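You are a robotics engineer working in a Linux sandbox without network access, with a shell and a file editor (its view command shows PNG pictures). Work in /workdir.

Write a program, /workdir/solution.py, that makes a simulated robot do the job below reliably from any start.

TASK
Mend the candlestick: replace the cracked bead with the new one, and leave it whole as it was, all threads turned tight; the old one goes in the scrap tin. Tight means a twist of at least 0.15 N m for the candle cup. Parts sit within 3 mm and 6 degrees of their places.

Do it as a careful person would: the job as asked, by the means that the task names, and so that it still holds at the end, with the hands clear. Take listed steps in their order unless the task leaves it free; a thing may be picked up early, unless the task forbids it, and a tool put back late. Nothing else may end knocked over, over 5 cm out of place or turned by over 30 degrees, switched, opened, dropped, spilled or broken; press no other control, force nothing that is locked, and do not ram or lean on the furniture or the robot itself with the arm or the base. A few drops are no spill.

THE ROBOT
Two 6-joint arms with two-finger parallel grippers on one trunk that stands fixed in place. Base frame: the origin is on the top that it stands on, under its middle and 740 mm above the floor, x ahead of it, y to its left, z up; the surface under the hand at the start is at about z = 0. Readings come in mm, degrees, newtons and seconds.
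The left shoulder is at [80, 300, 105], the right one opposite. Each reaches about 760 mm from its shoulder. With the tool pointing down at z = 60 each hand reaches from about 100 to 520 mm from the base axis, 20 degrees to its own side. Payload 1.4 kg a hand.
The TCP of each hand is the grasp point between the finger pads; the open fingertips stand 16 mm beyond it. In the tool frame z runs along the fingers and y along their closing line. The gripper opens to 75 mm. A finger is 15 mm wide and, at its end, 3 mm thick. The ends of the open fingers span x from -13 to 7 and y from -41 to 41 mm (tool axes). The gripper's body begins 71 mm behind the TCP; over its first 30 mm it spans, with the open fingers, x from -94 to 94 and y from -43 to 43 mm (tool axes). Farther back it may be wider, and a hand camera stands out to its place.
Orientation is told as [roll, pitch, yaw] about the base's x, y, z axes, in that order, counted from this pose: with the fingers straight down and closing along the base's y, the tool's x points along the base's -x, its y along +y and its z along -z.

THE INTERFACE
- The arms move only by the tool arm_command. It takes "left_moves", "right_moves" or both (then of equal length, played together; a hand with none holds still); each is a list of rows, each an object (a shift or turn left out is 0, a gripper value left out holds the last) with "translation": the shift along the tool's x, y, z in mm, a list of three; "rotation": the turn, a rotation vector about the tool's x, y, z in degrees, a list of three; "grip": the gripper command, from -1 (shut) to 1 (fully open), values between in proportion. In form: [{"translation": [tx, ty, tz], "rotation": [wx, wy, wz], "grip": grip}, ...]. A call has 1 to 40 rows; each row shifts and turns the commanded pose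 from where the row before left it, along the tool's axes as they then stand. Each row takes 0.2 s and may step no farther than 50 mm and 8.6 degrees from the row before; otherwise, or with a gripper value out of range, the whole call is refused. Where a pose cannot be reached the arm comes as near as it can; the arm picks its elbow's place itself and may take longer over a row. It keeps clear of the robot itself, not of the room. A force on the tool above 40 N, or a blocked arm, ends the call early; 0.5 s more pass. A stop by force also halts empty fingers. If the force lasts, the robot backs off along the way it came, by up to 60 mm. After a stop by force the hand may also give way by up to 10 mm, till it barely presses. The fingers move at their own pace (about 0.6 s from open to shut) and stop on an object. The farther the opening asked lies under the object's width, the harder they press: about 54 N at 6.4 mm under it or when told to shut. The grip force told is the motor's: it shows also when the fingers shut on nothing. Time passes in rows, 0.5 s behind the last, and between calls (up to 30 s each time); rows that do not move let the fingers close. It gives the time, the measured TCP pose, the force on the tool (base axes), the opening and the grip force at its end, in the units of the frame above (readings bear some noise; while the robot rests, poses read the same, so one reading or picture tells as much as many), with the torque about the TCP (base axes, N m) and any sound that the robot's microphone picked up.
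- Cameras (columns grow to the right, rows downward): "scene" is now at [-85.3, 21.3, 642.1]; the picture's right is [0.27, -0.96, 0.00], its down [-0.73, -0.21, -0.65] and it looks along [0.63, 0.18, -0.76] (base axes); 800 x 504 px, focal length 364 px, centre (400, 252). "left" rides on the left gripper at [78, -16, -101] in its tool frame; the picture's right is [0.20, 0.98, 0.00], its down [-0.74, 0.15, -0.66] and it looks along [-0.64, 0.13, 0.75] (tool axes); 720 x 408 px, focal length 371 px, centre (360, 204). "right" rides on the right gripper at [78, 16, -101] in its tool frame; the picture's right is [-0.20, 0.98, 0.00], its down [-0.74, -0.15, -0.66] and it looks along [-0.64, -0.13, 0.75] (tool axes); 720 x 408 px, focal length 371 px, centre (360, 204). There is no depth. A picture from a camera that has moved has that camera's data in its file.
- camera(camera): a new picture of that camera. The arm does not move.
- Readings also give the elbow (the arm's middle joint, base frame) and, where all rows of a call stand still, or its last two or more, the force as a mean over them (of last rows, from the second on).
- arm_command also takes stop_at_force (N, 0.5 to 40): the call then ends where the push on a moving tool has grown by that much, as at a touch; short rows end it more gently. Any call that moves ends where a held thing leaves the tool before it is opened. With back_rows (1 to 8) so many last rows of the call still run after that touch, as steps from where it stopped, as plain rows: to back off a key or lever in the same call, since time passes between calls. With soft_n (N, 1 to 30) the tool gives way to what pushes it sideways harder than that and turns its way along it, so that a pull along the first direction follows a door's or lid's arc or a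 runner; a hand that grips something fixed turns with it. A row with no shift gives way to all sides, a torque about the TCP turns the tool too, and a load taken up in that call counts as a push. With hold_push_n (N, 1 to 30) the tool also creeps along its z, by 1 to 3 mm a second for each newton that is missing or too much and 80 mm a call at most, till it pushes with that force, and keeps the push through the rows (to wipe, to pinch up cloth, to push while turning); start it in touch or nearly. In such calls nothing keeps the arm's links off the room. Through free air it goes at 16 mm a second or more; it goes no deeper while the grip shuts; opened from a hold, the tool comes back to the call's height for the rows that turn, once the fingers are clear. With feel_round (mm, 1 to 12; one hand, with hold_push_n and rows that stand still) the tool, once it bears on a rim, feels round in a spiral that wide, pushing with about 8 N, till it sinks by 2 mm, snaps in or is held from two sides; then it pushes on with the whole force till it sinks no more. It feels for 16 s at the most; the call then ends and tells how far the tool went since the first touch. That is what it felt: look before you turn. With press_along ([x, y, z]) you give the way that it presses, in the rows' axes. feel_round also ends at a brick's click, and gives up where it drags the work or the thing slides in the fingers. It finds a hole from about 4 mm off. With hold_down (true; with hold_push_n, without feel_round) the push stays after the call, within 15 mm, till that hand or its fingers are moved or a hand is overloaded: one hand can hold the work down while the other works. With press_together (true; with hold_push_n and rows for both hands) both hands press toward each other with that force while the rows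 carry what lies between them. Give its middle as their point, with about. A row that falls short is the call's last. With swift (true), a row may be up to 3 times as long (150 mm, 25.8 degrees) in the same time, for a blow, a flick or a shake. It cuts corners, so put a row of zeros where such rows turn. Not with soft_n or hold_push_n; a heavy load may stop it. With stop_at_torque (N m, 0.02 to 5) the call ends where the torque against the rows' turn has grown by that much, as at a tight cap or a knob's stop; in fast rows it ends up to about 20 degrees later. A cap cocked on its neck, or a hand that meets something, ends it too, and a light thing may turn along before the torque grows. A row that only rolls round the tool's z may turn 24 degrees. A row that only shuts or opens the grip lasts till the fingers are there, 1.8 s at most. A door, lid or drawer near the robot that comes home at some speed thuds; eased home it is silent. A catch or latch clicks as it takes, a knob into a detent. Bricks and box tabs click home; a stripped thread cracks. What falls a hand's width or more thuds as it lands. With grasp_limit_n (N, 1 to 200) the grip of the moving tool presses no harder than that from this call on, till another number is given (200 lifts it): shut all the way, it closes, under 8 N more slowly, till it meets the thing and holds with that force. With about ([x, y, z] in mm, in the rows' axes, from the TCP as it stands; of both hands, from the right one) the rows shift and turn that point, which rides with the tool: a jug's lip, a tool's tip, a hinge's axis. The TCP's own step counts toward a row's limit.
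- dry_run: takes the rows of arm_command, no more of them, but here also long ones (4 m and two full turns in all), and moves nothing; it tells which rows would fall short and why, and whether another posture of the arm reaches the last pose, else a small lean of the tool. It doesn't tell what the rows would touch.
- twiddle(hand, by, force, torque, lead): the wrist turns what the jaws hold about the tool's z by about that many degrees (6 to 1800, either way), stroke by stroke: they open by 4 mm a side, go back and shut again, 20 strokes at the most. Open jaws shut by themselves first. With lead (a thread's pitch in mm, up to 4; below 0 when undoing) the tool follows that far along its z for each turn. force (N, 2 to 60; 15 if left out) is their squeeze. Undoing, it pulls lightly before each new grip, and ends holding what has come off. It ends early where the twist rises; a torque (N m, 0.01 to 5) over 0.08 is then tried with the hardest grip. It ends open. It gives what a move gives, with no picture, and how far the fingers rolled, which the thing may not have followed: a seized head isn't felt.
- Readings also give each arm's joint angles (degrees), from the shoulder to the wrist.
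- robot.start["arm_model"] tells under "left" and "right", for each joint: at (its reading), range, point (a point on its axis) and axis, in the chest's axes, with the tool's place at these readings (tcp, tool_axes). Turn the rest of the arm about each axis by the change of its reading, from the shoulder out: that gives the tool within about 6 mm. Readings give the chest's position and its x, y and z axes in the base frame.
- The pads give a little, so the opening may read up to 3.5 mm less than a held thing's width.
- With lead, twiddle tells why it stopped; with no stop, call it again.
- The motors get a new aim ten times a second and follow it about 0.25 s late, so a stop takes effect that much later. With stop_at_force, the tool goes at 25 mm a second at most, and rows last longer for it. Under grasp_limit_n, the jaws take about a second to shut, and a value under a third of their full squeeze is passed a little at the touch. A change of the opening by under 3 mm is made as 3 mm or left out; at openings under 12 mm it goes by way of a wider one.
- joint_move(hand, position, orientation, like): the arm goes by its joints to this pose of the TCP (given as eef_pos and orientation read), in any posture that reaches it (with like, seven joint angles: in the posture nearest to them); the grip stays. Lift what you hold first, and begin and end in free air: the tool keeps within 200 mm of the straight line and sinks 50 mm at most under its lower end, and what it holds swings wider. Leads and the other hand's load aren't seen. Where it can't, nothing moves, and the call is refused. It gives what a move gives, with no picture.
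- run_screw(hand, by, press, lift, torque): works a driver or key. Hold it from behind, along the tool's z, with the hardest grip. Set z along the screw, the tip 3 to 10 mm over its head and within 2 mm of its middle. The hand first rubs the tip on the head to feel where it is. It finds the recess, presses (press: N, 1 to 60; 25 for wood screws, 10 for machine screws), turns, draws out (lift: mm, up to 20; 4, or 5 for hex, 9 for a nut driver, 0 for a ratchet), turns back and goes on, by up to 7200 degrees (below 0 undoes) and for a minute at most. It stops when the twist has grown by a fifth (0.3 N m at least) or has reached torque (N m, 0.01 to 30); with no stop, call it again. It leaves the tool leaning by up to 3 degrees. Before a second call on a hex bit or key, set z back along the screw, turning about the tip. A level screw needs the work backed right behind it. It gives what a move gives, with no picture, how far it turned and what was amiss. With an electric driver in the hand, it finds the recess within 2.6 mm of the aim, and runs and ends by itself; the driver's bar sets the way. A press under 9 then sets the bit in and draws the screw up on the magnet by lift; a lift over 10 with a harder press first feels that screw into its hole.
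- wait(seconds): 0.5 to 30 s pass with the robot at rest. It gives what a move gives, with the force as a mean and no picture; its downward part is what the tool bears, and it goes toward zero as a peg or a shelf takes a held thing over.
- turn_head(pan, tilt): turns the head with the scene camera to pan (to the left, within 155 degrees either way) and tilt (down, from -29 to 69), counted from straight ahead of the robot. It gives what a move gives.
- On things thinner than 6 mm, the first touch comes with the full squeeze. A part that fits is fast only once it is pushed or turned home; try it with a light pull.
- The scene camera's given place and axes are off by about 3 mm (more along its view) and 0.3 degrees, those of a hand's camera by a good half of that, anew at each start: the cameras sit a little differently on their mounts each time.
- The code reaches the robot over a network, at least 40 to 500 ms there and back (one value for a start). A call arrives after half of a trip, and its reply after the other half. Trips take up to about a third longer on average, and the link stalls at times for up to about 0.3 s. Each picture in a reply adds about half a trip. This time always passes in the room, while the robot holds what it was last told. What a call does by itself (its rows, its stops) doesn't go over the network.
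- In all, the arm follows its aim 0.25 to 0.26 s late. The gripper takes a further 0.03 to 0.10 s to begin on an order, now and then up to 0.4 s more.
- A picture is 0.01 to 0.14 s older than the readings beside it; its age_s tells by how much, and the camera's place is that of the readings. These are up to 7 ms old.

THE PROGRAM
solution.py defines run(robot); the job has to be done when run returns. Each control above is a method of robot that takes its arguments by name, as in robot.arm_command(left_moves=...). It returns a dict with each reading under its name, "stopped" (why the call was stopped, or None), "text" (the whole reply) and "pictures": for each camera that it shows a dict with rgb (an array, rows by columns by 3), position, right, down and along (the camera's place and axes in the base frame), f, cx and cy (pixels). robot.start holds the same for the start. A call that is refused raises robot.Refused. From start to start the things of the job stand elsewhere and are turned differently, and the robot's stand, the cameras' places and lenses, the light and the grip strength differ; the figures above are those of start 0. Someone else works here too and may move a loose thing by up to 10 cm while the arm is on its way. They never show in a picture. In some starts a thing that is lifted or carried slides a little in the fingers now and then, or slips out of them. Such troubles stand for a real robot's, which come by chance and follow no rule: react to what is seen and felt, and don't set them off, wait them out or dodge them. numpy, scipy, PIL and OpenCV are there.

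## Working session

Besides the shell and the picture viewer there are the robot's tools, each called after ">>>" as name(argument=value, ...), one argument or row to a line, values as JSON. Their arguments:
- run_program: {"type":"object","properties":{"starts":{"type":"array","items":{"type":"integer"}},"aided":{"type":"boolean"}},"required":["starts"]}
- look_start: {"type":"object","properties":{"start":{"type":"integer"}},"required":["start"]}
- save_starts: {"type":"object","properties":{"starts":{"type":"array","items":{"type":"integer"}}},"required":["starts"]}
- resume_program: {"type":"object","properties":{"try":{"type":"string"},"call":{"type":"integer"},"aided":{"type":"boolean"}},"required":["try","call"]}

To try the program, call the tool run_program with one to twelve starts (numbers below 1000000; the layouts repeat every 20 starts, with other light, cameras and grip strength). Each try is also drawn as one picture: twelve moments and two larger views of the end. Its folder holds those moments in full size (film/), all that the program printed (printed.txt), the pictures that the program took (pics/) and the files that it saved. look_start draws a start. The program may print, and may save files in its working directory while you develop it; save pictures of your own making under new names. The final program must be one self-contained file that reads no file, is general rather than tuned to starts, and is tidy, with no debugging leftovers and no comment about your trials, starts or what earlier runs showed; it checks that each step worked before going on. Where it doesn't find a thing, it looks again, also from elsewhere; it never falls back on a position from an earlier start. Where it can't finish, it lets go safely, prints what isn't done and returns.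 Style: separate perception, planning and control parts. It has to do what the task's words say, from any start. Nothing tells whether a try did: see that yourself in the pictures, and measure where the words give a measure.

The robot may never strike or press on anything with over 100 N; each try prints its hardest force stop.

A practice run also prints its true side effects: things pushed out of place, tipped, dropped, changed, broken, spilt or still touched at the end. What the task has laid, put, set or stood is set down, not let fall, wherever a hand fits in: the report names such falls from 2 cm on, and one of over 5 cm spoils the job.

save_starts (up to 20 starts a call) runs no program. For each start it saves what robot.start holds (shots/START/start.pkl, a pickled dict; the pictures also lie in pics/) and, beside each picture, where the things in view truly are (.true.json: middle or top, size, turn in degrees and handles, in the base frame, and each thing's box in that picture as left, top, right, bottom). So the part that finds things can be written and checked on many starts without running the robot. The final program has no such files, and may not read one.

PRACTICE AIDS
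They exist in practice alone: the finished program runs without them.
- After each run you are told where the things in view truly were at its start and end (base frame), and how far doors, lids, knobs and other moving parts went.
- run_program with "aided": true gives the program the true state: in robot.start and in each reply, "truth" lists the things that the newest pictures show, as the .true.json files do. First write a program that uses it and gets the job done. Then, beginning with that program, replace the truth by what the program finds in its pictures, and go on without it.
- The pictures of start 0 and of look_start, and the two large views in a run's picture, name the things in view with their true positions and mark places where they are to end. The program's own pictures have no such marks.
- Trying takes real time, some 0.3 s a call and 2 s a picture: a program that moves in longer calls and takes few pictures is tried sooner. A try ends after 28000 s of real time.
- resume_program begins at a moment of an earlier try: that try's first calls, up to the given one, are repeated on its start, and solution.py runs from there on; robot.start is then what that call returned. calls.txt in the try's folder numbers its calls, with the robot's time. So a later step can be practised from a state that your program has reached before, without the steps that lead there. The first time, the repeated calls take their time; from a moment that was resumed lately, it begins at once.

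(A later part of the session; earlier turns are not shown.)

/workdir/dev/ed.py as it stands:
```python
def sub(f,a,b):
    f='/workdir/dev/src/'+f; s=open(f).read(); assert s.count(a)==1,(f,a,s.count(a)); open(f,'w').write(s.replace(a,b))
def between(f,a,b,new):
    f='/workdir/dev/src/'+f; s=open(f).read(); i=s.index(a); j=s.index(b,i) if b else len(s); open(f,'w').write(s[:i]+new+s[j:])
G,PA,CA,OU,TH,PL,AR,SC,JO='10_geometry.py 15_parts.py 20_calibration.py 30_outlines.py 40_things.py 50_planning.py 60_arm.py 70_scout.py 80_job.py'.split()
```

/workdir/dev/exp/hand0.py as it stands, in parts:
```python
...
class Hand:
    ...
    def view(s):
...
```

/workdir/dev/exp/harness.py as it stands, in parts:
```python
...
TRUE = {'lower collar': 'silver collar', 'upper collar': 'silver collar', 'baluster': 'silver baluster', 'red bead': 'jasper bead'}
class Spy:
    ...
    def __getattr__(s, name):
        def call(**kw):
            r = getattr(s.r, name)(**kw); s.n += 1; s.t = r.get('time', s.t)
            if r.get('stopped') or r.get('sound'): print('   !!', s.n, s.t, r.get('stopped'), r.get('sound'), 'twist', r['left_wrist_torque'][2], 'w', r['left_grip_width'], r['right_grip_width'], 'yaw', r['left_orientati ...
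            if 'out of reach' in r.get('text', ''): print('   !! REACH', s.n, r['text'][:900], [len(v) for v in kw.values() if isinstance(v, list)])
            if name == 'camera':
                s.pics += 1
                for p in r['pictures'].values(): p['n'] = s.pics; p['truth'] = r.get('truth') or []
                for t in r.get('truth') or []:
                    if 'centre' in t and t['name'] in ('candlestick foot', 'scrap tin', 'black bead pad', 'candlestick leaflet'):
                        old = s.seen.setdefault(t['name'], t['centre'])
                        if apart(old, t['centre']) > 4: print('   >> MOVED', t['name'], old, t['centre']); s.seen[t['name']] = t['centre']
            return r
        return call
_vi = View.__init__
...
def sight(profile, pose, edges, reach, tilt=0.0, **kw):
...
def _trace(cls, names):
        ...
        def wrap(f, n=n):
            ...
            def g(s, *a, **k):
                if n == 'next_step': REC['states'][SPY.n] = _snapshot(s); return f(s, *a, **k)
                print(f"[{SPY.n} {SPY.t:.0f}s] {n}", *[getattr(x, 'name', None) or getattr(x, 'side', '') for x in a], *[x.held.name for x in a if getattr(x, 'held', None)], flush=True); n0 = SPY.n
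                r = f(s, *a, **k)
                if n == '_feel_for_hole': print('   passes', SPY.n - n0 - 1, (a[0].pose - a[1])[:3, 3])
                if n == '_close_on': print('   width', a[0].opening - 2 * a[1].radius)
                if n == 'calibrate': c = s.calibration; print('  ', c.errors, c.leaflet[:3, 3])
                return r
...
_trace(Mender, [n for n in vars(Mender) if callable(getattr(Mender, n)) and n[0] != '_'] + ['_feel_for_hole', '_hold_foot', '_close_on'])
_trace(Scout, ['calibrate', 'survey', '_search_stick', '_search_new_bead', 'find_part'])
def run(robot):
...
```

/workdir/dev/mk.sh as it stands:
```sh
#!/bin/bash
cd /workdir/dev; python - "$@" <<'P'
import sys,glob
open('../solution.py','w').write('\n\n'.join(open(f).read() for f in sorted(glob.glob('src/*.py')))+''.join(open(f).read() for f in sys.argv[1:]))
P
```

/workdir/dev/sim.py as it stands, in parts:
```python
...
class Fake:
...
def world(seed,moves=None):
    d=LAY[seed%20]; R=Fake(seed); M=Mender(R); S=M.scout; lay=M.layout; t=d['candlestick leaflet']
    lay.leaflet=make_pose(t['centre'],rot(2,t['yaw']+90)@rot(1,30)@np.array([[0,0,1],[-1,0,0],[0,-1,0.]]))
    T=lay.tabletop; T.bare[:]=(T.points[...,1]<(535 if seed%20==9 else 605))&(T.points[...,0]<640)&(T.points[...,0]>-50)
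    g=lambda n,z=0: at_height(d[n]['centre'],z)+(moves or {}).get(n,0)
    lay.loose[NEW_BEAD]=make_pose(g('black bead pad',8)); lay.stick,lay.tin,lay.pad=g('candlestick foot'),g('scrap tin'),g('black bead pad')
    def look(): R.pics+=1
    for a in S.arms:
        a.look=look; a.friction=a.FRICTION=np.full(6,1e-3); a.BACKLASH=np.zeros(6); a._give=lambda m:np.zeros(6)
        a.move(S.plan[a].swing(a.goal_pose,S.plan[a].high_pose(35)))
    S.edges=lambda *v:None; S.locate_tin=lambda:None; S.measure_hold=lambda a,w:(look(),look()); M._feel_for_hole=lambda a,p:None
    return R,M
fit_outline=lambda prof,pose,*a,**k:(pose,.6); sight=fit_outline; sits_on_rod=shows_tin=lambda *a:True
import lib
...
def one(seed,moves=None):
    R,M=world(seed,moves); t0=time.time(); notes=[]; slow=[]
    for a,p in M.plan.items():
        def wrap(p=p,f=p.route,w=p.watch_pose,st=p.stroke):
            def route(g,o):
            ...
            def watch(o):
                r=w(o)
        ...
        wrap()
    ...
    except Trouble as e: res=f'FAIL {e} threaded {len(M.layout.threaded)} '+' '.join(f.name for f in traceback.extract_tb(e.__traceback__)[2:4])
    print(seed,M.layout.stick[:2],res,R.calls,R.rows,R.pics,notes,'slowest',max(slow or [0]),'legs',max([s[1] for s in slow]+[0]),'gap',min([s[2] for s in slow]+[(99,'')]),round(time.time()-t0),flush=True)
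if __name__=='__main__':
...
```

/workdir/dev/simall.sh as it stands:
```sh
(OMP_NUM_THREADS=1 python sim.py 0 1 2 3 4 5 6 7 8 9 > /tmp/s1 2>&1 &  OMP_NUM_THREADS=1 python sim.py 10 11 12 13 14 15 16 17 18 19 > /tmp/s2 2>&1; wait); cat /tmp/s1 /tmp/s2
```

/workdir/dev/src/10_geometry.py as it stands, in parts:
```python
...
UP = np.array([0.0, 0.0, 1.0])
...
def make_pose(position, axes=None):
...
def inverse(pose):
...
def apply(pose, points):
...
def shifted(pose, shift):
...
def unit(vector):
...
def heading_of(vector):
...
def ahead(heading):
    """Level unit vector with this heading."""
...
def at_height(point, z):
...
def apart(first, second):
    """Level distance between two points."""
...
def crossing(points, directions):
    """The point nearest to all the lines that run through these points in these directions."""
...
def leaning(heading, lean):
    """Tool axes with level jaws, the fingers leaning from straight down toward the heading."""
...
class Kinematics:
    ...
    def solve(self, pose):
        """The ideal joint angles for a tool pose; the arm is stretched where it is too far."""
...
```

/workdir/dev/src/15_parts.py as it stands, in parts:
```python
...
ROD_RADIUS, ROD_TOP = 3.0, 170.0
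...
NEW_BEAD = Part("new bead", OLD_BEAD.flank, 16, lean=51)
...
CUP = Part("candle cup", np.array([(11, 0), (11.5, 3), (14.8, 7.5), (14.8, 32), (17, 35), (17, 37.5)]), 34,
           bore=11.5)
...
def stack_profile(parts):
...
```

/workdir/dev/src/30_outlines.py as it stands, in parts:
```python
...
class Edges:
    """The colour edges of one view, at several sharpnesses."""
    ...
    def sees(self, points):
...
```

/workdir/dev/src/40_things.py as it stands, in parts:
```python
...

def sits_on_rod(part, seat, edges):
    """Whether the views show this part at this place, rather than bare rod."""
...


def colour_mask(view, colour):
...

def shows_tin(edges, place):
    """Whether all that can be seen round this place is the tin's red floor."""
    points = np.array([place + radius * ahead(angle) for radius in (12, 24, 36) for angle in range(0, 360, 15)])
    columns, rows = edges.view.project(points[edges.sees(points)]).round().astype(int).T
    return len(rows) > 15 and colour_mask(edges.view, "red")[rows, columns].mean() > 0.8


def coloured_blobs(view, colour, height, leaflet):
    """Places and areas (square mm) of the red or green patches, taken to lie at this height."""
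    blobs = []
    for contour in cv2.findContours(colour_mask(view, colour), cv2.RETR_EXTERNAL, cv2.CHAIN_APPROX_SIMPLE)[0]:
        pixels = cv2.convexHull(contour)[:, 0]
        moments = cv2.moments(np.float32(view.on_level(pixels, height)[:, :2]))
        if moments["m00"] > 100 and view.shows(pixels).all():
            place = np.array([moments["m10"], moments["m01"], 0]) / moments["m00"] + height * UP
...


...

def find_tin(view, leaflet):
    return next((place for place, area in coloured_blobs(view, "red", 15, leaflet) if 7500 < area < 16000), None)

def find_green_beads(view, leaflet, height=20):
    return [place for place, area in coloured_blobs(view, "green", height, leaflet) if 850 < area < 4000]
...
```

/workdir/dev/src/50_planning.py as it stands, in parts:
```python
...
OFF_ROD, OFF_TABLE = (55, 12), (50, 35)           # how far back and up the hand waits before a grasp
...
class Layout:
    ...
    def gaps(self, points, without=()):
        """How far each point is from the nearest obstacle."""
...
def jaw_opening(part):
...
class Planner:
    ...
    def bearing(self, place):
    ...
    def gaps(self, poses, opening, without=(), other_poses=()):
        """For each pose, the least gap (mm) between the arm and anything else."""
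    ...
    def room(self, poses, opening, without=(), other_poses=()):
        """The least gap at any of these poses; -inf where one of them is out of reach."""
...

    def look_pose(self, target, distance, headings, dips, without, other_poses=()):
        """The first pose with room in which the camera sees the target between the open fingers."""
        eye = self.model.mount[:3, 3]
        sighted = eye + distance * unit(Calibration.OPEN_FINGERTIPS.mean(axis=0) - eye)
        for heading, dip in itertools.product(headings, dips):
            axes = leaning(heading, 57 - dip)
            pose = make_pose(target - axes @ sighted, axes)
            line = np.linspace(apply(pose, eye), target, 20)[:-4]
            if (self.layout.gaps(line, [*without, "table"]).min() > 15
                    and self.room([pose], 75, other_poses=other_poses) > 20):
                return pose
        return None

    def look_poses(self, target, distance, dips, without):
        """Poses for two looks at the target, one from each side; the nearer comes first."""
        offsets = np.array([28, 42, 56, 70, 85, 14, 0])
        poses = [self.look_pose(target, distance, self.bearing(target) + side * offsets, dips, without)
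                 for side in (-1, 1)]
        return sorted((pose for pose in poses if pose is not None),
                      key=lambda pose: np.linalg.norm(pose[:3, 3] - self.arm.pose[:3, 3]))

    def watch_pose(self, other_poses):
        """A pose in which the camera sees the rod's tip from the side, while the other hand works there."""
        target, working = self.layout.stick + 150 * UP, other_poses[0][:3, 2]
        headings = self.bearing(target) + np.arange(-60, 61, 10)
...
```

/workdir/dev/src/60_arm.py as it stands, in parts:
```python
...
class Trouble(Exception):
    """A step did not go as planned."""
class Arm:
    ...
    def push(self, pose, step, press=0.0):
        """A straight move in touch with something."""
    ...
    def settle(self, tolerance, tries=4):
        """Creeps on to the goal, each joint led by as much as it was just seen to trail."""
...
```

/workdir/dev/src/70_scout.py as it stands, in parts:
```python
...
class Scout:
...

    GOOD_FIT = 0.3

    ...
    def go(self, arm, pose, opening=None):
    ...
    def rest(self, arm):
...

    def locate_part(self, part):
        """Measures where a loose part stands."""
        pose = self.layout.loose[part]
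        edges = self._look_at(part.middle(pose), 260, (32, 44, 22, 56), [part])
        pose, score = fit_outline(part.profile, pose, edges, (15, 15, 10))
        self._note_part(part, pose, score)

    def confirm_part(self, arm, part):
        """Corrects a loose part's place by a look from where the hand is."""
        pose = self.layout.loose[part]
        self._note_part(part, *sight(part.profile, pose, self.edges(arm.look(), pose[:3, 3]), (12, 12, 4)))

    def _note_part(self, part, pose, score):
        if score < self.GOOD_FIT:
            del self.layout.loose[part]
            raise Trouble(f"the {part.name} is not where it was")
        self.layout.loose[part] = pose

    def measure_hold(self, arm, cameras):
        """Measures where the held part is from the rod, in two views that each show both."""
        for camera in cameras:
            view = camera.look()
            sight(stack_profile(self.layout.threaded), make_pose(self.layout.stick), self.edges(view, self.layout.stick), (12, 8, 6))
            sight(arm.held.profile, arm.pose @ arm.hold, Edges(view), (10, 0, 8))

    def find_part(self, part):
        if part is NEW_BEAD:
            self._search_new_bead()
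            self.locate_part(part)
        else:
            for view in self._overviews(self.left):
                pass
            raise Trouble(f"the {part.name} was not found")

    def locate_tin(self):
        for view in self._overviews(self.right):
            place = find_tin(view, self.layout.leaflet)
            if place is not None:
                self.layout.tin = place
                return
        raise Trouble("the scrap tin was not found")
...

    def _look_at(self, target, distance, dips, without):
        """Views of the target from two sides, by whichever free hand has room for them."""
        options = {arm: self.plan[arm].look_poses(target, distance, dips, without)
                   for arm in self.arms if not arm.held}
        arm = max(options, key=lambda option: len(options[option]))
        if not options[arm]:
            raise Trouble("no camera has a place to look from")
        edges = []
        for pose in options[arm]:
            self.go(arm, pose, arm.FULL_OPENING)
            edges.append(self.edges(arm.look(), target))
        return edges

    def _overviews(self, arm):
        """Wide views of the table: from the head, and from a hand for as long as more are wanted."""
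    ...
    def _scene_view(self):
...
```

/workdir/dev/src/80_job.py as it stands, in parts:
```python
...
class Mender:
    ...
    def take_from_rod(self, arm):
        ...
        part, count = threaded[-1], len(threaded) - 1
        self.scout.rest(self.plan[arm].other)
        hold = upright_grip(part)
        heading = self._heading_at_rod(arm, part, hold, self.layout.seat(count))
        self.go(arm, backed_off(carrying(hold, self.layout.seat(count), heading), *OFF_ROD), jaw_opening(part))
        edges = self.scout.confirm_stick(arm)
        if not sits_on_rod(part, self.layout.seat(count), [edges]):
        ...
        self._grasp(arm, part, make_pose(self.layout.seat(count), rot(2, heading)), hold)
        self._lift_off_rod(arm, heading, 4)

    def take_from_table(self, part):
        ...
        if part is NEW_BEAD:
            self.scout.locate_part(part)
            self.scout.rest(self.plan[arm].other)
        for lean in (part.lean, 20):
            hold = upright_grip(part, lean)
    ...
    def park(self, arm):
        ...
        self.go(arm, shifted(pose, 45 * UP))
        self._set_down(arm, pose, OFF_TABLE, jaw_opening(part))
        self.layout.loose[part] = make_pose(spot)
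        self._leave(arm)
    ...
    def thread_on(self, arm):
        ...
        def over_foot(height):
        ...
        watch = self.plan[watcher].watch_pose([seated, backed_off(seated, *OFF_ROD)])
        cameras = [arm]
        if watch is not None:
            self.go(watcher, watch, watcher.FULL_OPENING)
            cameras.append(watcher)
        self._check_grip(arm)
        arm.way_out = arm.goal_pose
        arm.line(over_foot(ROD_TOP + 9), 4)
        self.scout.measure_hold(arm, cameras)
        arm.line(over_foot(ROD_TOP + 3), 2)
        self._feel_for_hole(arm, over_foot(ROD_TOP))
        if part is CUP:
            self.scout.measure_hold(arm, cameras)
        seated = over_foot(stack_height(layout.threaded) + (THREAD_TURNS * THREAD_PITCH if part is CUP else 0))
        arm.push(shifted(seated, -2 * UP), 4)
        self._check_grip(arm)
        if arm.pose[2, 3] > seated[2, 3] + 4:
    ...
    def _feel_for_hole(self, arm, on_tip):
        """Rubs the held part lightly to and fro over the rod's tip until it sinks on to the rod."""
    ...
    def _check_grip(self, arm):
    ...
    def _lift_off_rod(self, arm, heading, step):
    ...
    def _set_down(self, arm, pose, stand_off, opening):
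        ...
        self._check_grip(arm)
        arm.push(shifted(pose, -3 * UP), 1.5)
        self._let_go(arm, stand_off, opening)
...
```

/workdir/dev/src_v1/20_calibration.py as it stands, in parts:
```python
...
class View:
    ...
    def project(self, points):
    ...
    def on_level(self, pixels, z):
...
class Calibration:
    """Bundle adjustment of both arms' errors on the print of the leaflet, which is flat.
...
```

View /tmp/a.png

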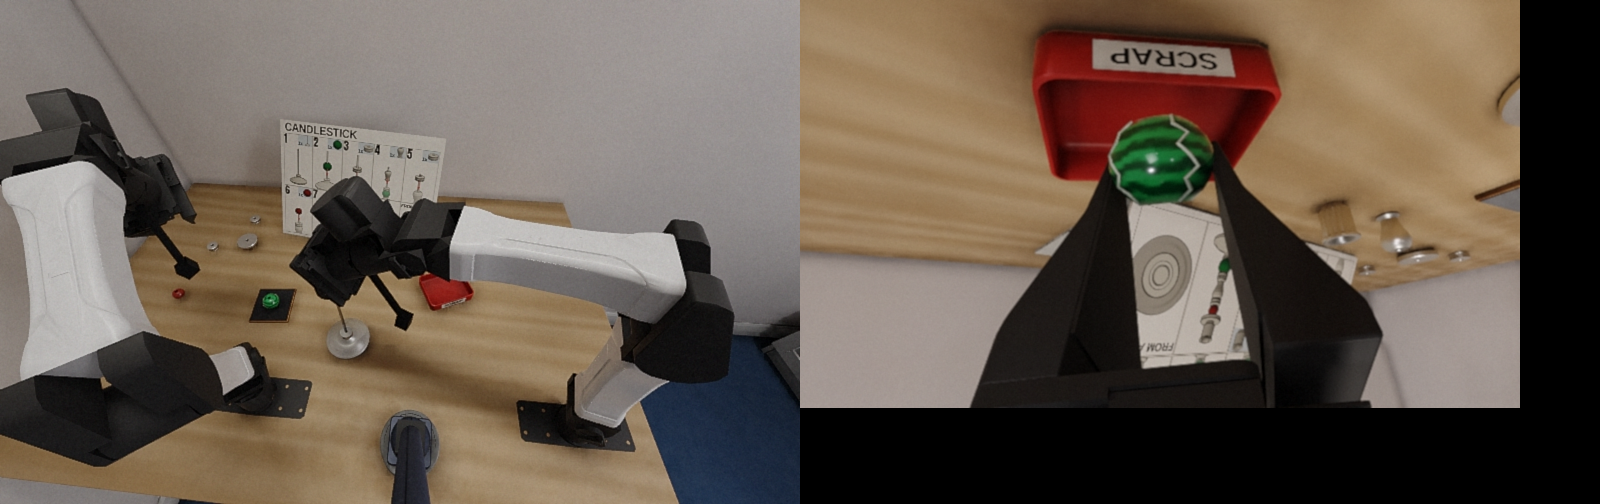

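```bash
cd /workdir/dev; cat > /tmp/e.py <<'E'
from ed import *
between(TH,'def shows_tin(','def coloured_blobs(','''def shows_tin(edges, place):
    """Whether the red of the tin reaches all round this place, as far as that can be seen."""
    rows, columns = np.nonzero(colour_mask(edges.view, "red"))
    pixels = np.c_[columns, rows]
    pixels = pixels[np.linalg.norm((edges.view.on_level(pixels, 15) - place)[:, :2], axis=1) < 95]
    ring = np.array([at_height(place + 32 * ahead(angle), z) for angle in range(0, 360, 15) for z in (4, 28)])
    seen = edges.view.project(ring[edges.sees(ring)])
    if len(pixels) < 1000 or len(seen) < 10:
        return False
    hull = cv2.convexHull(np.float32(pixels))
    return np.mean([cv2.pointPolygonTest(hull, pixel, False) > 0 for pixel in seen]) > 0.9


''')
between(TH,'def find_tin(','def find_green_beads(','''def find_tin(edges, leaflet):
    """The place of the tin, if the view shows all of it."""
    for place, area in coloured_blobs(edges.view, "red", 15, leaflet):
        round_it = np.array([place + 70 * ahead(angle) for angle in range(0, 360, 20)])
        if 7500 < area < 16000 and edges.sees(round_it).all():
            return place
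    return None


''')
sub(SC,"find_tin(view, self.layout.leaflet)","find_tin(self.edges(view), self.layout.leaflet)")
sub(SC,"GOOD_FIT = 0.3","GOOD_FIT = 0.23")
sub(TH,'def sits_on_rod(','''def across(view, point):
    """The level direction that is square to the line of sight to this point."""
    return ahead(heading_of(point - view.origin) + 90)


def sits_on_rod(''')
between(SC,'    def locate_part(','    def find_part(','''    def locate_part(self, part):
        """Measures where a loose part stands: where two lines of sight cross, or one meets its level."""
        pose = self.layout.loose.pop(part)
        edges = self._look_at(part.middle(pose), 260, (32, 44, 22, 56), [], {part: pose})
        fits = [sight(part.profile, pose, one, (16, 8, 12)) for one in edges]
        if min(score for _, score in fits) < self.GOOD_FIT:
            raise Trouble(f"the {part.name} is not where it was")
        eyes, middles = np.array([one.view.origin for one in edges]), np.array([part.middle(fit) for fit, _ in fits])
        if len(edges) == 2:
            middle = crossing(eyes, middles - eyes)
        else:
            middle = edges[0].view.on_level(edges[0].view.project(middles[0]), part.middle(pose)[2])
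        self.layout.loose[part] = shifted(pose, middle - part.middle(pose))

    def confirm_part(self, arm, part):
        """Corrects a loose part's place, across the line of sight, by a look from where the hand is."""
        pose = self.layout.loose.pop(part)
        pose, score = sight(part.profile, pose, self.edges(arm.look(), pose[:3, 3]), (10, 0, 9))
        if score < self.GOOD_FIT:
            raise Trouble(f"the {part.name} is not where it was")
        self.layout.loose[part] = pose

    def measure_hold(self, arm, watcher):
        """Measures how the held part stands to the rod: each hand's camera tells it across its own sight."""
        layout, part = self.layout, arm.held
        side, own = (self.edges(camera.look(), layout.stick) for camera in (watcher, arm))
        profile = stack_profile(layout.threaded)
        side_stick, score = sight(profile, make_pose(layout.stick), side, (15, 15, 6))
        if score < self.GOOD_FIT:
            raise Trouble("the candlestick is not where it was")
        own_stick, _ = sight(profile, side_stick, own, (8, 0, 6))
        own_part, _ = sight(part.profile, arm.pose @ arm.hold, Edges(own.view), (3, 0, 7))
        side_part, _ = sight(part.profile, shifted(own_part, (side_stick - own_stick)[:3, 3]),
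                             Edges(side.view), (12, 0, 5))
        ways = [across(own.view, layout.stick), across(side.view, layout.stick), UP]
        seen = [(own_part - own_stick)[:3, 3], (side_part - side_stick)[:3, 3], (side_part - side_stick)[:3, 3]]
        offset = np.linalg.solve(ways, np.einsum("ni,ni->n", ways, seen))
        layout.stick = own_stick[:3, 3]
        arm.hold = inverse(arm.pose) @ make_pose(layout.stick + offset, own_part[:3, :3])
        return offset

''')
sub(SC,'''        pose = self.layout.loose.pop(part)
        edges = self._look_at(part.middle(pose), 260, (32, 44, 22, 56), [], {part: pose})
        fits = [sight(part.profile, pose, one, (16, 8, 12)) for one in edges]
        if min(score for _, score in fits) < self.GOOD_FIT:
            raise''','''        pose = self.layout.loose[part]
        edges = self._look_at(part.middle(pose), 260, (32, 44, 22, 56), [part])
        fits = [sight(part.profile, pose, one, (16, 8, 12)) for one in edges]
        if min(score for _, score in fits) < self.GOOD_FIT:
            del self.layout.loose[part]
            raise''')
between(SC,'    def _look_at(','    def _overviews(','''    def _look_at(self, target, distance, dips, without):
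        """Views of the target from two sides, by whichever free hand has room for them; else the head's view."""
        options = {arm: self.plan[arm].look_poses(target, distance, dips, without)
                   for arm in self.arms if not arm.held}
        arm = max(options, key=lambda option: len(options[option]))
        edges = []
        for pose in options[arm]:
            self.go(arm, pose, arm.FULL_OPENING)
            edges.append(self.edges(arm.look(), target))
        return edges or [self.edges(self._scene_view())]

''')
between(PL,'    def look_pose(','    def watch_pose(','''    def look_pose(self, target, distance, headings, dips, without, other_poses=()):
        """The first pose with room in which the camera sees the target between the open fingers."""
        eye = self.model.mount[:3, 3]
        sighted = eye + distance * unit(Calibration.OPEN_FINGERTIPS.mean(axis=0) - eye)
        for heading, dip in itertools.product(headings, dips):
            axes = leaning(heading, 57 - dip)
            pose = make_pose(target - axes @ sighted, axes)
            line = np.linspace(apply(pose, eye), target, 20)[:-4]
            if (self.layout.gaps(line, [*without, "table"]).min() > 15
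                    and self.room([pose], 75, other_poses=other_poses) > 16):
                return pose
        return None

    def look_poses(self, target, distance, dips, without):
        """Poses for two looks at the target, one from each side; the nearer comes first."""
        offsets = np.array([28, 42, 56, 70, 85, 18])
        poses = [self.look_pose(target, distance, self.bearing(target) + side * offsets, dips, without)
                 for side in (-1, 1)]
        if all(pose is None for pose in poses):
            poses = [self.look_pose(target, distance, [self.bearing(target)], dips, without)]
        return sorted((pose for pose in poses if pose is not None),
                      key=lambda pose: np.linalg.norm(pose[:3, 3] - self.arm.pose[:3, 3]))

''')
sub(JO,'''        self.scout.rest(self.plan[arm].other)
        if part is NEW_BEAD:
            self.scout.locate_part(part)
            self.scout.rest(self.plan[arm].other)
''','''        self.scout.locate_part(part)
        self.scout.rest(self.plan[arm].other)
''')
sub(JO,'''        self._set_down(arm, pose, OFF_TABLE, jaw_opening(part))
''','''        self._set_down(arm, pose, OFF_TABLE, jaw_opening(part))
''')
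sub(JO,"arm.push(shifted(pose, -3 * UP), 1.5)","arm.push(shifted(pose, -5 * UP), 1.5)")
between(JO,"        cameras = [arm]\n","        seated = over_foot(stack_height","""        if watch is not None:
            self.go(watcher, watch, watcher.FULL_OPENING)
        self._check_grip(arm)
        arm.way_out = arm.goal_pose
        for _ in range(3):
            arm.line(over_foot(ROD_TOP + 9), 4)
            if watch is None or np.hypot(*self.scout.measure_hold(arm, watcher)[:2]) < 3.5:
                break
        arm.line(over_foot(ROD_TOP + 3), 2)
        arm.settle(0.8)
        self._feel_for_hole(arm, over_foot(ROD_TOP))
        if part is CUP:
            self.scout.measure_hold(arm, watcher)
""")
sub(JO,"        self._lift_off_rod(arm, heading, 4)\n","        self._lift_off_rod(arm, heading, 4)\n")
E
PYTHONPATH=. python /tmp/e.py
python - <<'E'
s=open('/workdir/dev/exp/harness.py').read()
s=s.replace("            if name == 'camera':","""            for t in r.get('truth') or []:
                if t['name'] == 'candlestick foot':
                    old = s.seen.setdefault('f', t['centre'])
                    if apart(old, t['centre']) > 1.5 or t['tilt'] > 1: print('   >> foot', s.n, old, t['centre'], t['tilt']); s.seen['f'] = t['centre']
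            s.truth = r.get('truth') or []
            if name == 'camera':""").replace("('candlestick foot', 'scrap tin'","('scrap tin'")
s=s.replace("                if n == 'calibrate':","""                if n == 'measure_hold':
                    ts = [t for t in SPY.truth if 'centre' in t]; foot = [t for t in ts if 'foot' in t['name']]; h = max([t for t in ts if t['name'] == TRUE.get(a[0].held.name, a[0].held.name)], key=lambda t: t['centre'][2], default=None)
                    print('   offset', r, foot and h and ('true', np.subtract(h['centre'], foot[0]['centre'])[:2], h['foot_top_z'][0], h['tilt']), 'hold', apply(a[0].hold, a[0].held.grip_height * UP))
                if n == 'calibrate':""").replace("'_search_new_bead', 'find_part'","'_search_new_bead', 'find_part', 'measure_hold'")
s=s.replace("if not hasattr","if not hasattr")
open('/workdir/dev/exp/harness.py','w').write(s)
E
sed -i 's/S.measure_hold=lambda a,w:(look(),look())/S.measure_hold=lambda a,w:np.zeros(3); S._scene_view=lambda:None/' sim.py
python - <<'E'
s=open('/workdir/dev/sim.py').read()
s=s.replace("    S.edges=lambda *v:None;","    S.edges=lambda *v:None\n    def locate_part(part): n=len(S._look_at(part.middle(lay.loose[part]),260,(32,44,22,56),[part])); R.few+=n<2\n    R.few=0; S.locate_part=locate_part;")
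s=s.replace("R.pics,notes","R.pics,'few',R.few,notes")
open('/workdir/dev/sim.py','w').write(s)
E
bash simall.sh | cut -c1-200; ./mk.sh exp/harness.py
```

```text
0 [310. 150.] ok 365 3328 48 few 0 [('stroke', 100), 112, 107, 112, 112, 112, 112, 112, ('stroke', 100)] slowest (1.0, 3, (38, 'take_from_rod')) legs 3 gap (17, 'thread_on') 15
1 [226. -52.] ok 371 3244 47 few 1 [('stroke', 100), 111, 111, 111, 111, 111, 111, 111, ('stroke', 100)] slowest (0.8, 2, (26, 'thread_on')) legs 3 gap (3, 'take_from_table') 15
2 [193. 152.] ok 383 3573 50 few 0 [('stroke', 100), 227, 112, 112, 112, 107, 107, 122, ('stroke', 100)] slowest (0.9, 2, (22, '_look_at')) legs 3 gap (17, 'take_from_table') 21
3 [127. 107.] ok 385 3638 49 few 1 [('stroke', 100), 257, 142, 142, 142, 147, 147, 212, ('stroke', 100)] slowest (1.4, 3, (63, '_look_at')) legs 3 gap (17, '_look_at') 21
4 [243.  39.] ok 366 3241 48 few 0 [('stroke', 100), 127, 107, 107, 107, 107, 107, 107, ('stroke', 100)] slowest (0.7, 2, (23, 'thread_on')) legs 2 gap (19, 'take_from_table') 14
5 [313. 192.] ok 362 3331 48 few 0 [('stroke', 100), 106, 111, 111, 106, 106, 106, 106, ('stroke', 100)] slowest (0.5, 2, (23, '_look_at')) legs 2 gap (21, 'take_from_table') 20
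6 [342. 126.] ok 357 3223 47 few 1 [('stroke', 100), 103, 108, 108, 108, 108, 108, 108, ('stroke', 100)] slowest (0.5, 2, (45, 'park')) legs 2 gap (16, 'park') 13
7 [318. 116.] ok 363 3264 48 few 0 [('stroke', 100), 104, 104, 104, 104, 104, 104, 104, ('stroke', 100)] slowest (0.4, 3, (41, 'take_from_rod')) legs 3 gap (17, '_look_at') 13
8 [206. 147.] ok 361 3389 46 few 0 [('stroke', 100), 223, 108, 108, 148, 103, 103, 118, ('stroke', 100)] slowest (0.5, 2, (26, 'take_from_table')) legs 2 gap (19, '_look_at') 12
9 [168.  94.] ok 368 3415 46 few 0 [('stroke', 100), 242, 117, 117, 132, 132, 147, 147, ('stroke', 100)] slowest (1.3, 3, (42, 'take_from_rod')) legs 3 gap (19, 'take_from_table') 18
10 [179.  68.] ok 379 3433 50 few 2 [('stroke', 100), 225, 225, 120, 120, 135, 135, 135, ('stroke', 100)] slowest (0.5, 3, (38, 'take_from_rod')) legs 3 gap (19, '_look_at') 14
11 [202.  73.] ok 367 3336 47 few 1 [('stroke', 100), 217, 217, 112, 112, 127, 127, 127, ('stroke', 100)] slowest (0.4, 2, (17, '_look_at')) legs 2 gap (17, '_look_at') 14
12 [235.  59.] ok 376 3371 51 few 1 [('stroke', 100), 128, 103, 108, 108, 108, 108, 108, ('stroke', 100)] slowest (0.5, 2, (25, 'thread_on')) legs 2 gap (17, 'thread_on') 15
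13 [342. 137.] ok 364 3241 48 few 0 [('stroke', 100), 112, 107, 107, 107, 107, 107, 107, ('stroke', 100)] slowest (0.4, 3, (47, 'take_from_rod')) legs 3 gap (20, 'take_from_table') 14
14 [294. 161.] ok 380 3403 52 few 0 [('stroke', 100), 104, 104, 109, 109, 104, 104, 104, ('stroke', 100)] slowest (0.9, 3, (34, 'take_from_rod')) legs 3 gap (20, 'take_from_table') 16
15 [179.   0.] ok 402 3252 48 few 0 [('stroke', 80), 142, 127, 127, 127, 127, 127, 127, ('stroke', 80)] slowest (0.8, 2, (27, 'thread_on')) legs 2 gap (19, 'take_from_table') 18
16 [384. 106.] ok 361 3165 45 few 3 [('stroke', 100), 112, 112, 112, 112, 112, 112, 112, ('stroke', 100)] slowest (0.6, 2, (43, 'park')) legs 2 gap (18, 'thread_on') 15
17 [280.  71.] ok 360 3210 48 few 0 [('stroke', 100), 125, 105, 105, 105, 105, 105, 105, ('stroke', 100)] slowest (0.6, 2, (39, 'take_from_rod')) legs 2 gap (18, 'take_from_table') 15
18 [390.  93.] ok 359 3203 47 few 1 [('stroke', 100), 112, 112, 112, 112, 112, 112, 112, ('stroke', 100)] slowest (0.3, 2, (45, 'park')) legs 2 gap (18, 'thread_on') 11
19 [322.  50.] ok 369 3376 51 few 1 [('stroke', 100), 107, 107, 107, 107, 107, 107, 107, ('stroke', 100)] slowest (0.5, 2, (23, 'thread_on')) legs 2 gap (16, 'thread_on') 17
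```

>>> run_program(
  starts=[2,3,5,12],
  aided=true,
)

```text
start 2: the program ran to its end; ended at 1033 s after 482 calls; force stops 0; side effects: stick collar1 is still touched; picture: runs/031_start2/film.png
truly, at the start (base frame, mm): candlestick foot middle [193.0, 152.0, 85.0], turned -61.0 degrees; new bead middle [256.0, 341.0, 22.0], turned -85.0 degrees; silver collar middle [193.0, 152.0, 70.0], turned -61.0 degrees; silver baluster middle [193.0, 152.0, 96.0], turned -61.0 degrees; silver collar middle [193.0, 152.0, 122.0], turned -61.0 degrees; drip pan middle [193.0, 152.0, 155.0], turned -61.0 degrees; candle cup middle [193.0, 152.0, 180.0], turned -61.0 degrees; cracked bead middle [193.0, 152.0, 50.0], turned -61.0 degrees; stick tin top [332.0, -65.0, 4.0], turned -66.0 degrees; black bead pad middle [256.0, 341.0, 4.0], turned -85.0 degrees; candlestick leaflet middle [553.0, 174.0, 133.0], turned -98.0 degrees; scrap tin middle [332.0, -65.0, 14.0], turned -66.0 degrees
truly, at the end (base frame, mm): candlestick foot middle [187.0, 142.0, 85.0], turned -60.0 degrees; new bead middle [187.0, 142.0, 50.0], turned 153.0 degrees; silver collar middle [187.0, 141.0, 70.0], turned 10.0 degrees; silver baluster middle [188.0, 141.0, 96.0], turned -67.0 degrees; silver collar middle [263.0, 437.0, 245.0], turned -7.0 degrees; jasper bead middle [263.0, 578.0, 10.0], turned 31.0 degrees; drip pan middle [437.0, 477.0, 7.0], turned 2.0 degrees; candle cup middle [385.0, 177.0, 19.0], turned -31.0 degrees; cracked bead middle [321.0, -70.0, 18.0], turned -95.0 degrees; scrap tin middle [332.0, -65.0, 14.0], turned -66.0 degrees; black bead pad middle [256.0, 340.0, 4.0], turned -85.0 degrees; candlestick leaflet middle [553.0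, 174.0, 133.0], turned -98.0 degrees
y([-2.,  0.]), 177.0, 2) hold [-1.8  1.4 12.2]
[418 915s] measure_hold left right upper collar
   measure_hold #[81] 0.39 at [174.8 139.2   1.6] d [-0.3 -0.7 -0.6] turn  | candlestick foot err [-12.2  -2.8   1.6] t0 y-60.0
   measure_hold #[82] 0.18 at [175.  139.8   5.8] d [0.2 0.6 4.2] turn  | candlestick foot err [-12.   -2.2   5.8] t0 y-60.0
   measure_hold #[82] 0.29 at [175.4 139.2 180. ] d [ 0.   0.1 -1.2] turn  | silver collar err [-6.6 -2.7  1. ] t2 y-65.0
   measure_hold #[81] 0.15 at [175.6 138.5 180.2] d [ 0.4 -0.1  4.4] turn  | silver collar err [-6.4 -3.4  1.2] t2 y-65.0
   offset [  0.8  -0.7 178.6] ('true', array([-5.,  0.]), 178.0, 2) hold [-4.3  1.6 10.2]
[421 918s] _feel_for_hole left  upper collar
Trouble: the upper collar did not find the rod.
[442 949s] recover
   locate_stick #[83] 0.36 at [173.  145.6  -0.9] d [-2.   5.8 -0.9] turn  | candlestick foot err [-14.    3.6  -0.9] t0 y-60.0
[447 968s] thread_on left upper collar
[450 976s] measure_hold left right upper collar
   measure_hold #[84] 0.40 at [175.6 139.2   1.6] d [ 2.6 -6.4  2.5] turn  | candlestick foot err [-11.4  -2.8   1.6] t0 y-60.0
   measure_hold #[85] 0.23 at [175.8 139.9   1.1] d [ 0.2  0.6 -0.5] turn  | candlestick foot err [-11.2  -2.1   1.1] t0 y-60.0
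   measure_hold #[85] 0.28 at [173.1 146.1 173.1] d [ 0.1  0.3 -4.7] turn  | silver collar err [-6.  -2.9  1.1] t2 y-66.0
   measure_hold #[84] 0.14 at [172.3 145.6 173.8] d [-0.5  0.1  0.2] turn  | silver collar err [-6.7 -3.4  1.8] t2 y-66.0
   offset [ -3.3   6.4 172.3] ('true', array([-8.,  7.]), 171.0, 2) hold [-0.8  1.8 12.9]
[453 979s] measure_hold left right upper collar
   measure_hold #[86] 0.40 at [175.6 139.6   1.5] d [-0.2 -0.3  0.5] turn  | candlestick foot err [-11.4  -2.4   1.5] t0 y-60.0
   measure_hold #[87] 0.19 at [175.8 140.2   4.7] d [0.2 0.6 3.2] turn  | candlestick foot err [-11.2  -1.8   4.7] t0 y-60.0
   measure_hold #[87] 0.27 at [176.1 139.6 178.5] d [-0.   0.  -0.1] turn  | silver collar err [-5.9 -2.4  1.5] t2 y-66.0
   measure_hold #[86] 0.14 at [176.3 138.9 179.1] d [ 0.4 -0.1  3.7] turn  | silver collar err [-5.7 -3.2  2.1] t2 y-66.0
   offset [  0.7  -0.7 177.5] ('true', array([-5.,  0.]), 177.0, 2) hold [-3.6  1.9 10.6]
[456 982s] _feel_for_hole left  upper collar
Trouble: the upper collar did not find the rod.
[477 1013s] recover
   locate_stick #[88] 0.36 at [173.  145.8  -1.1] d [-2.8  5.6 -1.1] turn  | candlestick foot err [-14.    3.8  -1.1] t0 y-60.0
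END 482 1032.3 88 cpu 60

start 3: the program ran to its end; ended at 842 s after 364 calls; force stops 0; side effects: stick bead is still touched; picture: runs/031_start3/film.png
truly, at the start (base frame, mm): candlestick foot middle [127.0, 107.0, 85.0], turned -104.0 degrees; silver collar middle [127.0, 107.0, 70.0], turned -104.0 degrees; silver baluster middle [127.0, 107.0, 96.0], turned -104.0 degrees; silver collar middle [127.0, 107.0, 122.0], turned -104.0 degrees; drip pan middle [127.0, 107.0, 155.0], turned -104.0 degrees; candle cup middle [127.0, 107.0, 180.0], turned -104.0 degrees; cracked bead middle [127.0, 107.0, 50.0], turned -104.0 degrees; stick tin top [204.0, -48.0, 4.0], turned -117.0 degrees; candlestick leaflet middle [470.0, 174.0, 133.0], turned -104.0 degrees; black bead pad middle [199.0, 367.0, 4.0], turned -92.0 degrees; scrap tin middle [204.0, -48.0, 14.0], turned -117.0 degrees
truly, at the end (base frame, mm): candlestick foot middle [117.0, 99.0, 85.0], turned -107.0 degrees; new bead middle [253.0, 436.0, 246.0], turned -12.0 degrees; silver collar middle [239.0, 588.0, 6.0], turned -3.0 degrees; silver baluster middle [358.0, 342.0, 20.0], turned -55.0 degrees; silver collar middle [405.0, 596.0, 6.0], turned -21.0 degrees; jasper bead middle [483.0, 505.0, 10.0], turned -20.0 degrees; drip pan middle [384.0, 499.0, 7.0], turned -14.0 degrees; candle cup middle [287.0, 94.0, 19.0], turned -75.0 degrees; scrap tin middle [204.0, -48.0, 14.0], turned -117.0 degrees; black bead pad middle [199.0, 367.0, 4.0], turned -92.0 degrees; candlestick leaflet middle [470.0, 174.0, 133.0], turned -104.0 degrees
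', array([-1.,  3.]), 179.0, 6) hold [-0.6 -1.7  3.3]
[298 702s] _feel_for_hole left  new bead
   >> foot 310 [117.0, 100.0, 85.0] [117.0, 98.0, 86.0] 1
Trouble: the new bead did not find the rod.
[319 733s] recover
   locate_stick #[60] 0.47 at [109.2 100.3   2. ] d [-0.2 -6.4  2. ] turn  | candlestick foot err [-7.8  1.3  2. ] t0 y-107.0
[324 759s] thread_on left new bead
[327 772s] measure_hold left right new bead
   measure_hold #[61] 0.43 at [102.2 110.7   5. ] d [-7.  10.3  3. ] turn  | candlestick foot err [-14.8  11.7   5. ] t0 y-107.0
   measure_hold #[62] 0.10 at [109.1 106.6   8. ] d [ 6.9 -4.   3. ] turn  | candlestick foot err [-7.9  7.6  8. ] t0 y-107.0
   measure_hold #[62] 0.31 at [110.6 100.  177.6] d [ 0.3 -0.1 -2. ] turn  | new bead err [-3.6  2.   2.6] t9 y-166.0
   measure_hold #[61] 0.46 at [103.8 104.2 176.8] d [0.2 0.1 2.3] turn  | new bead err [-10.3   6.2   1.8] t9 y-166.0
   offset [  1.6  -6.3 171.8] ('true', array([-3., -1.]), 171.0, 9) hold [-0.6 -1.4  2.9]
[330 775s] measure_hold left right new bead
   measure_hold #[63] 0.54 at [109.5 100.3   3. ] d [ 0.4 -6.4 -5. ] turn  | candlestick foot err [-7.5  1.3  3. ] t0 y-107.0
   measure_hold #[64] 0.19 at [112.   99.2   2.5] d [ 2.5 -1.1 -0.5] turn  | candlestick foot err [-5.   0.2  2.5] t0 y-107.0
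   measure_hold #[64] 0.30 at [110.  107.7 183.6] d [ 0.4 -0.2 -2. ] turn  | new bead err [-3.   2.5  2.6] t8 y-166.0
   measure_hold #[63] 0.43 at [106.1 107.7 183.3] d [-1.4 -1.  -0.9] turn  | new bead err [-6.8  2.6  2.3] t8 y-166.0
   offset [ -2.8   6.6 180.3] ('true', array([-4.,  6.]), 177.0, 8) hold [ 0.4 -0.7  6.3]
[333 777s] measure_hold left right new bead
   measure_hold #[65] 0.50 at [102.5 110.1  -0.2] d [-9.5 10.9 -2.7] turn  | candlestick foot err [-14.5  11.1  -0.2] t0 y-107.0
   measure_hold #[66] 0.08 at [108.9 106.2   3. ] d [ 6.4 -3.9  3.2] turn  | candlestick foot err [-8.1  7.2  3. ] t0 y-107.0
   measure_hold #[66] 0.34 at [113.9  98.  181.3] d [ 0.  -0.   0.4] turn  | new bead err [-4.1 -0.1  2.3] t8 y-166.0
   measure_hold #[65] 0.46 at [109.1 103.  181.3] d [1.6 1.2 3.1] turn  | new bead err [-8.9  5.   2.3] t8 y-166.0
   offset [  5.9  -6.2 181.4] ('true', array([ 1., -1.]), 175.0, 8) hold [-0.9 -1.   2.3]
[337 782s] _feel_for_hole left  new bead
Trouble: the new bead did not find the rod.
[358 813s] recover
   locate_stick #[67] 0.48 at [109.7 100.4   1.9] d [ 0.8 -5.8  1.9] turn  | candlestick foot err [-7.3  1.4  1.9] t0 y-107.0
END 364 841.5 67 cpu 53

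start 5: the program ran to its end; ended at 825 s after 336 calls; force stops 0; side effects: none; picture: runs/031_start5/film.png
truly, at the start (base frame, mm): candlestick foot middle [313.0, 192.0, 85.0], turned -106.0 degrees; new bead middle [313.0, 305.0, 22.0], turned -107.0 degrees; silver collar middle [313.0, 192.0, 70.0], turned -106.0 degrees; silver baluster middle [313.0, 192.0, 96.0], turned -106.0 degrees; silver collar middle [313.0, 192.0, 122.0], turned -106.0 degrees; drip pan middle [313.0, 192.0, 155.0], turned -106.0 degrees; candle cup middle [313.0, 192.0, 180.0], turned -106.0 degrees; cracked bead middle [313.0, 192.0, 50.0], turned -106.0 degrees; stick tin top [259.0, -103.0, 4.0], turned -100.0 degrees; black bead pad middle [313.0, 305.0, 4.0], turned -107.0 degrees; candlestick leaflet middle [540.0, 163.0, 133.0], turned -82.0 degrees; scrap tin middle [259.0, -103.0, 14.0], turned -100.0 degrees
truly, at the end (base frame, mm): candlestick foot middle [313.0, 187.0, 85.0], turned -102.0 degrees; new bead middle [399.0, 225.0, 14.0], turned -38.0 degrees; silver collar middle [439.0, 508.0, 6.0], turned -69.0 degrees; jasper bead middle [397.0, -69.0, 10.0], turned -130.0 degrees; drip pan middle [368.0, 448.0, 7.0], turned -56.0 degrees; candle cup middle [369.0, 24.0, 19.0], turned -124.0 degrees; cracked bead middle [250.0, -109.0, 18.0], turned -138.0 degrees; stick tin top [259.0, -103.0, 4.0], turned -100.0 degrees; black bead pad middle [313.0, 305.0, 4.0], turned -107.0 degrees; scrap tin middle [259.0, -103.0, 14.0], turned -100.0 degrees; candlestick leaflet middle [540.0, 163.0, 133.0], turned -82.0 degrees
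3] t0 y-102.0
[300 737s] thread_on left new bead
[303 748s] measure_hold left right new bead
   measure_hold #[64] 0.41 at [311.8 187.9  -0.5] d [ 9.5  4.5 -3.8] turn  | candlestick foot err [-1.2  0.9 -0.5] t0 y-102.0
   measure_hold #[65] 0.10 at [308.4 187.    2.7] d [-3.4 -0.9  3.2] turn  | candlestick foot err [-4.6  0.   2.7] t0 y-102.0
   measure_hold #[65] 0.29 at [303.5 183.2 184.1] d [-1.7 -0.4  3. ] turn  | new bead err [-10.6  -5.9   1.1] t2 y-149.0
   measure_hold #[64] 0.32 at [305.6 186.7 184.1] d [-1.3  2.7  3.2] turn  | new bead err [-8.6 -2.3  1.1] t2 y-149.0
   offset [ -5.4  -0.8 184.6] ('true', array([1., 2.]), 183.0, 2) hold [-5.6 -1.3  4.5]
[306 752s] measure_hold left right new bead
   measure_hold #[66] 0.33 at [321.9 192.7  -0.6] d [13.4  5.6 -3.3] turn  | candlestick foot err [ 8.9  5.7 -0.6] t0 y-102.0
   measure_hold #[67] 0.02 at [323.3 193.1  -5.9] d [ 1.4  0.4 -5.3] turn  | candlestick foot err [10.3  6.1 -5.9] t0 y-102.0
   measure_hold #[67] 0.19 at [310.  187.3 178.4] d [-0.4 -0.1 -3.7] turn  | new bead err [-11.2  -1.8   0.4] t2 y-149.0
   measure_hold #[66] 0.29 at [309.3 185.5 178.9] d [ 0.7 -1.3 -4.9] turn  | new bead err [-11.9  -3.5   0.9] t2 y-149.0
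   offset [-13.   -7.3 179.5] ('true', array([8., 2.]), 177.0, 2) hold [-0.  -1.6 11.2]
[309 756s] measure_hold left right new bead
   measure_hold #[68] 0.28 at [333.2 198.1  -2.6] d [9.9 5.  3.3] turn  | candlestick foot err [20.2 11.1 -2.6] t0 y-102.0
   measure_hold #[69] 0.04 at [332.1 197.8  -1. ] d [-1.1 -0.3  1.7] turn  | candlestick foot err [19.1 10.8 -1. ] t0 y-102.0
   measure_hold #[69] 0.31 at [323.  195.1 170.7] d [ 0.8  0.2 -2.6] turn  | new bead err [-10.9  -3.   -7.3] t1 y-149.0
   measure_hold #[68] 0.13 at [325.1 193.5 172.7] d [ 1.  -1.9  3.6] turn  | new bead err [-8.8 -4.6 -5.3] t1 y-149.0
   offset [ -8.6  -4.9 175.3] ('true', array([21., 11.]), 177.0, 1) hold [-2.1 -0.5 12.2]
[316 764s] _feel_for_hole left  new bead
   passes 0 [ -4.5   5.2 -12.6]
   confirm_stick #[70] 0.10 at [331.1 186.4  -2.7] d [ -1.  -11.4  -1.8] turn  | candlestick foot err [18.1 -0.6 -2.7] t0 y-102.0
Trouble: the candlestick is not where it was.
[321 778s] recover
   locate_stick #[71, 72] 0.08 at [328.  191.7  -3. ] d [-4.1 -6.1 -3. ] turn  | candlestick foot err [15.   4.7 -3. ] t0 y-102.0
[327 801s] _search_stick
   locate_stick #[76, 77] 0.32 at [300.2 184.5   4.2] d [-4.8 -0.5  4.2] turn  | candlestick foot err [-12.8  -2.5   4.2] t0 y-102.0
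END 336 824.3 77 cpu 57

start 12: the program ran to its end; ended at 778 s after 354 calls; force stops 0; side effects: stick vase is still touched; picture: runs/031_start12/film.png
truly, at the start (base frame, mm): candlestick foot middle [235.0, 59.0, 85.0], turned -77.0 degrees; new bead middle [205.0, 332.0, 22.0], turned -91.0 degrees; silver collar middle [235.0, 59.0, 70.0], turned -77.0 degrees; silver baluster middle [235.0, 59.0, 96.0], turned -77.0 degrees; silver collar middle [235.0, 59.0, 122.0], turned -77.0 degrees; drip pan middle [235.0, 59.0, 155.0], turned -77.0 degrees; candle cup middle [235.0, 59.0, 180.0], turned -77.0 degrees; cracked bead middle [235.0, 59.0, 50.0], turned -77.0 degrees; stick tin top [223.0, -110.0, 4.0], turned -93.0 degrees; black bead pad middle [205.0, 332.0, 4.0], turned -91.0 degrees; candlestick leaflet middle [495.0, 72.0, 133.0], turned -94.0 degrees; scrap tin middle [223.0, -110.0, 14.0], turned -93.0 degrees
truly, at the end (base frame, mm): candlestick foot middle [233.0, 58.0, 85.0], turned -77.0 degrees; new bead middle [314.0, 119.0, 14.0], turned 64.0 degrees; silver collar middle [234.0, 58.0, 42.0], turned -61.0 degrees; silver baluster middle [259.0, 432.0, 240.0], turned 0.0 degrees; silver collar middle [243.0, 579.0, 6.0], turned 40.0 degrees; jasper bead middle [385.0, 469.0, 10.0], turned 9.0 degrees; drip pan middle [430.0, 386.0, 7.0], turned -7.0 degrees; candle cup middle [347.0, 168.0, 19.0], turned -49.0 degrees; cracked bead middle [212.0, -114.0, 18.0], turned -113.0 degrees; stick tin top [223.0, -110.0, 4.0], turned -93.0 degrees; scrap tin middle [223.0, -110.0, 14.0], turned -93.0 degrees; black bead pad middle [205.0, 332.0, 4.0], turned -91.0 degrees; candlestick leaflet middle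 [495.0, 72.0, 133.0], turned -94.0 degrees
n  | candlestick foot err [-9.4  3.5  2.5] t0 y-77.0
[301 646s] take_from_table lower collar
   locate_part #[64] 0.63 at [498.9 432.5  -0.7] d [-5.9 -3.2  4.3] turn  | silver collar err [-15.1   2.5  -0.7] t0 y-20.0
   locate_part #[65] 0.54 at [499.8 435.5  -3.2] d [-5.  -0.2  1.8] turn  | silver collar err [-14.2   5.5  -3.2] t0 y-20.0
   confirm_part #[66] 0.51 at [501.8 434.6  -4.1] d [ 0.1 -0.7  0.4] turn  | silver collar err [-12.2   4.6  -4.1] t0 y-20.0
[310 664s] _close_on left lower collar 
   width -1.3999999999999986
[312 668s] thread_on left lower collar
[316 683s] measure_hold left right lower collar
   measure_hold #[67] 0.28 at [229.1  68.1  -0.8] d [ 5.5  6.5 -3.3] turn  | candlestick foot err [-3.9 10.1 -0.8] t0 y-77.0
   measure_hold #[68] 0.19 at [225.6  62.    4.4] d [-3.5 -6.1  5.2] turn  | candlestick foot err [-7.4  4.   4.4] t0 y-77.0
   measure_hold #[68] 0.26 at [223.6  62.3 179.9] d [ 0.2  0.4 -0.7] turn  | silver collar err [-5.4  3.2  1.9] t1 y-62.0
   measure_hold #[67] 0.07 at [228.9  67.2 177.5] d [ 1.8 -1.1  2.7] turn  | silver collar err [-0.   8.2 -0.5] t1 y-62.0
   offset [ -0.2  -0.9 178.3] ('true', array([-4.,  1.]), 178.0, 1) hold [-2.7  0.7  9.6]
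[319 686s] _feel_for_hole left  lower collar
   passes 1 [ 2.3 -2.8 -6.3]
   confirm_stick #[69] 0.28 at [225.   60.6   1.1] d [-0.6 -1.4 -3.2] turn  | candlestick foot err [-8.   2.6  1.1] t0 y-77.0
Trouble: the lower collar is not on the rod.
[325 697s] recover
   locate_stick #[70, 71] 0.32 at [222.7  62.5   3.3] d [-2.3  1.9  3.3] turn  | candlestick foot err [-10.3   4.5   3.3] t0 y-77.0
[332 721s] take_from_table baluster
   locate_part #[72] 0.48 at [282.1 492.9   0.3] d [-4.9 -3.3  1.8] turn  | silver baluster err [-10.9   5.9   0.3] t0 y20.0
   locate_part #[73] 0.43 at [284.9 491.9  -0.7] d [-2.1 -4.4  0.8] turn  | silver baluster err [-8.1  4.9 -0.7] t0 y20.0
   confirm_part #[74] 0.46 at [281.5 490.8   1.7] d [-0.1  0.1  0.1] turn  | silver baluster err [-11.5   3.8   1.7] t0 y20.0
[342 741s] _close_on left baluster 
   width -1.6000000000000014
[344 745s] thread_on left baluster
[347 758s] measure_hold left right baluster
   measure_hold #[75] 0.21 at [215.2  49.2  -1.6] d [ -7.4 -13.2  -4.8] turn  | candlestick foot err [-17.8  -8.8  -1.6] t0 y-77.0
Trouble: the candlestick is not where it was.
[349 758s] recover
   locate_stick #[77] 0.31 at [223.5  62.    1.7] d [ 0.8 -0.5  1.7] turn  | candlestick foot err [-9.5  4.   1.7] t0 y-77.0
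END 354 777.9 77 cpu 54
```

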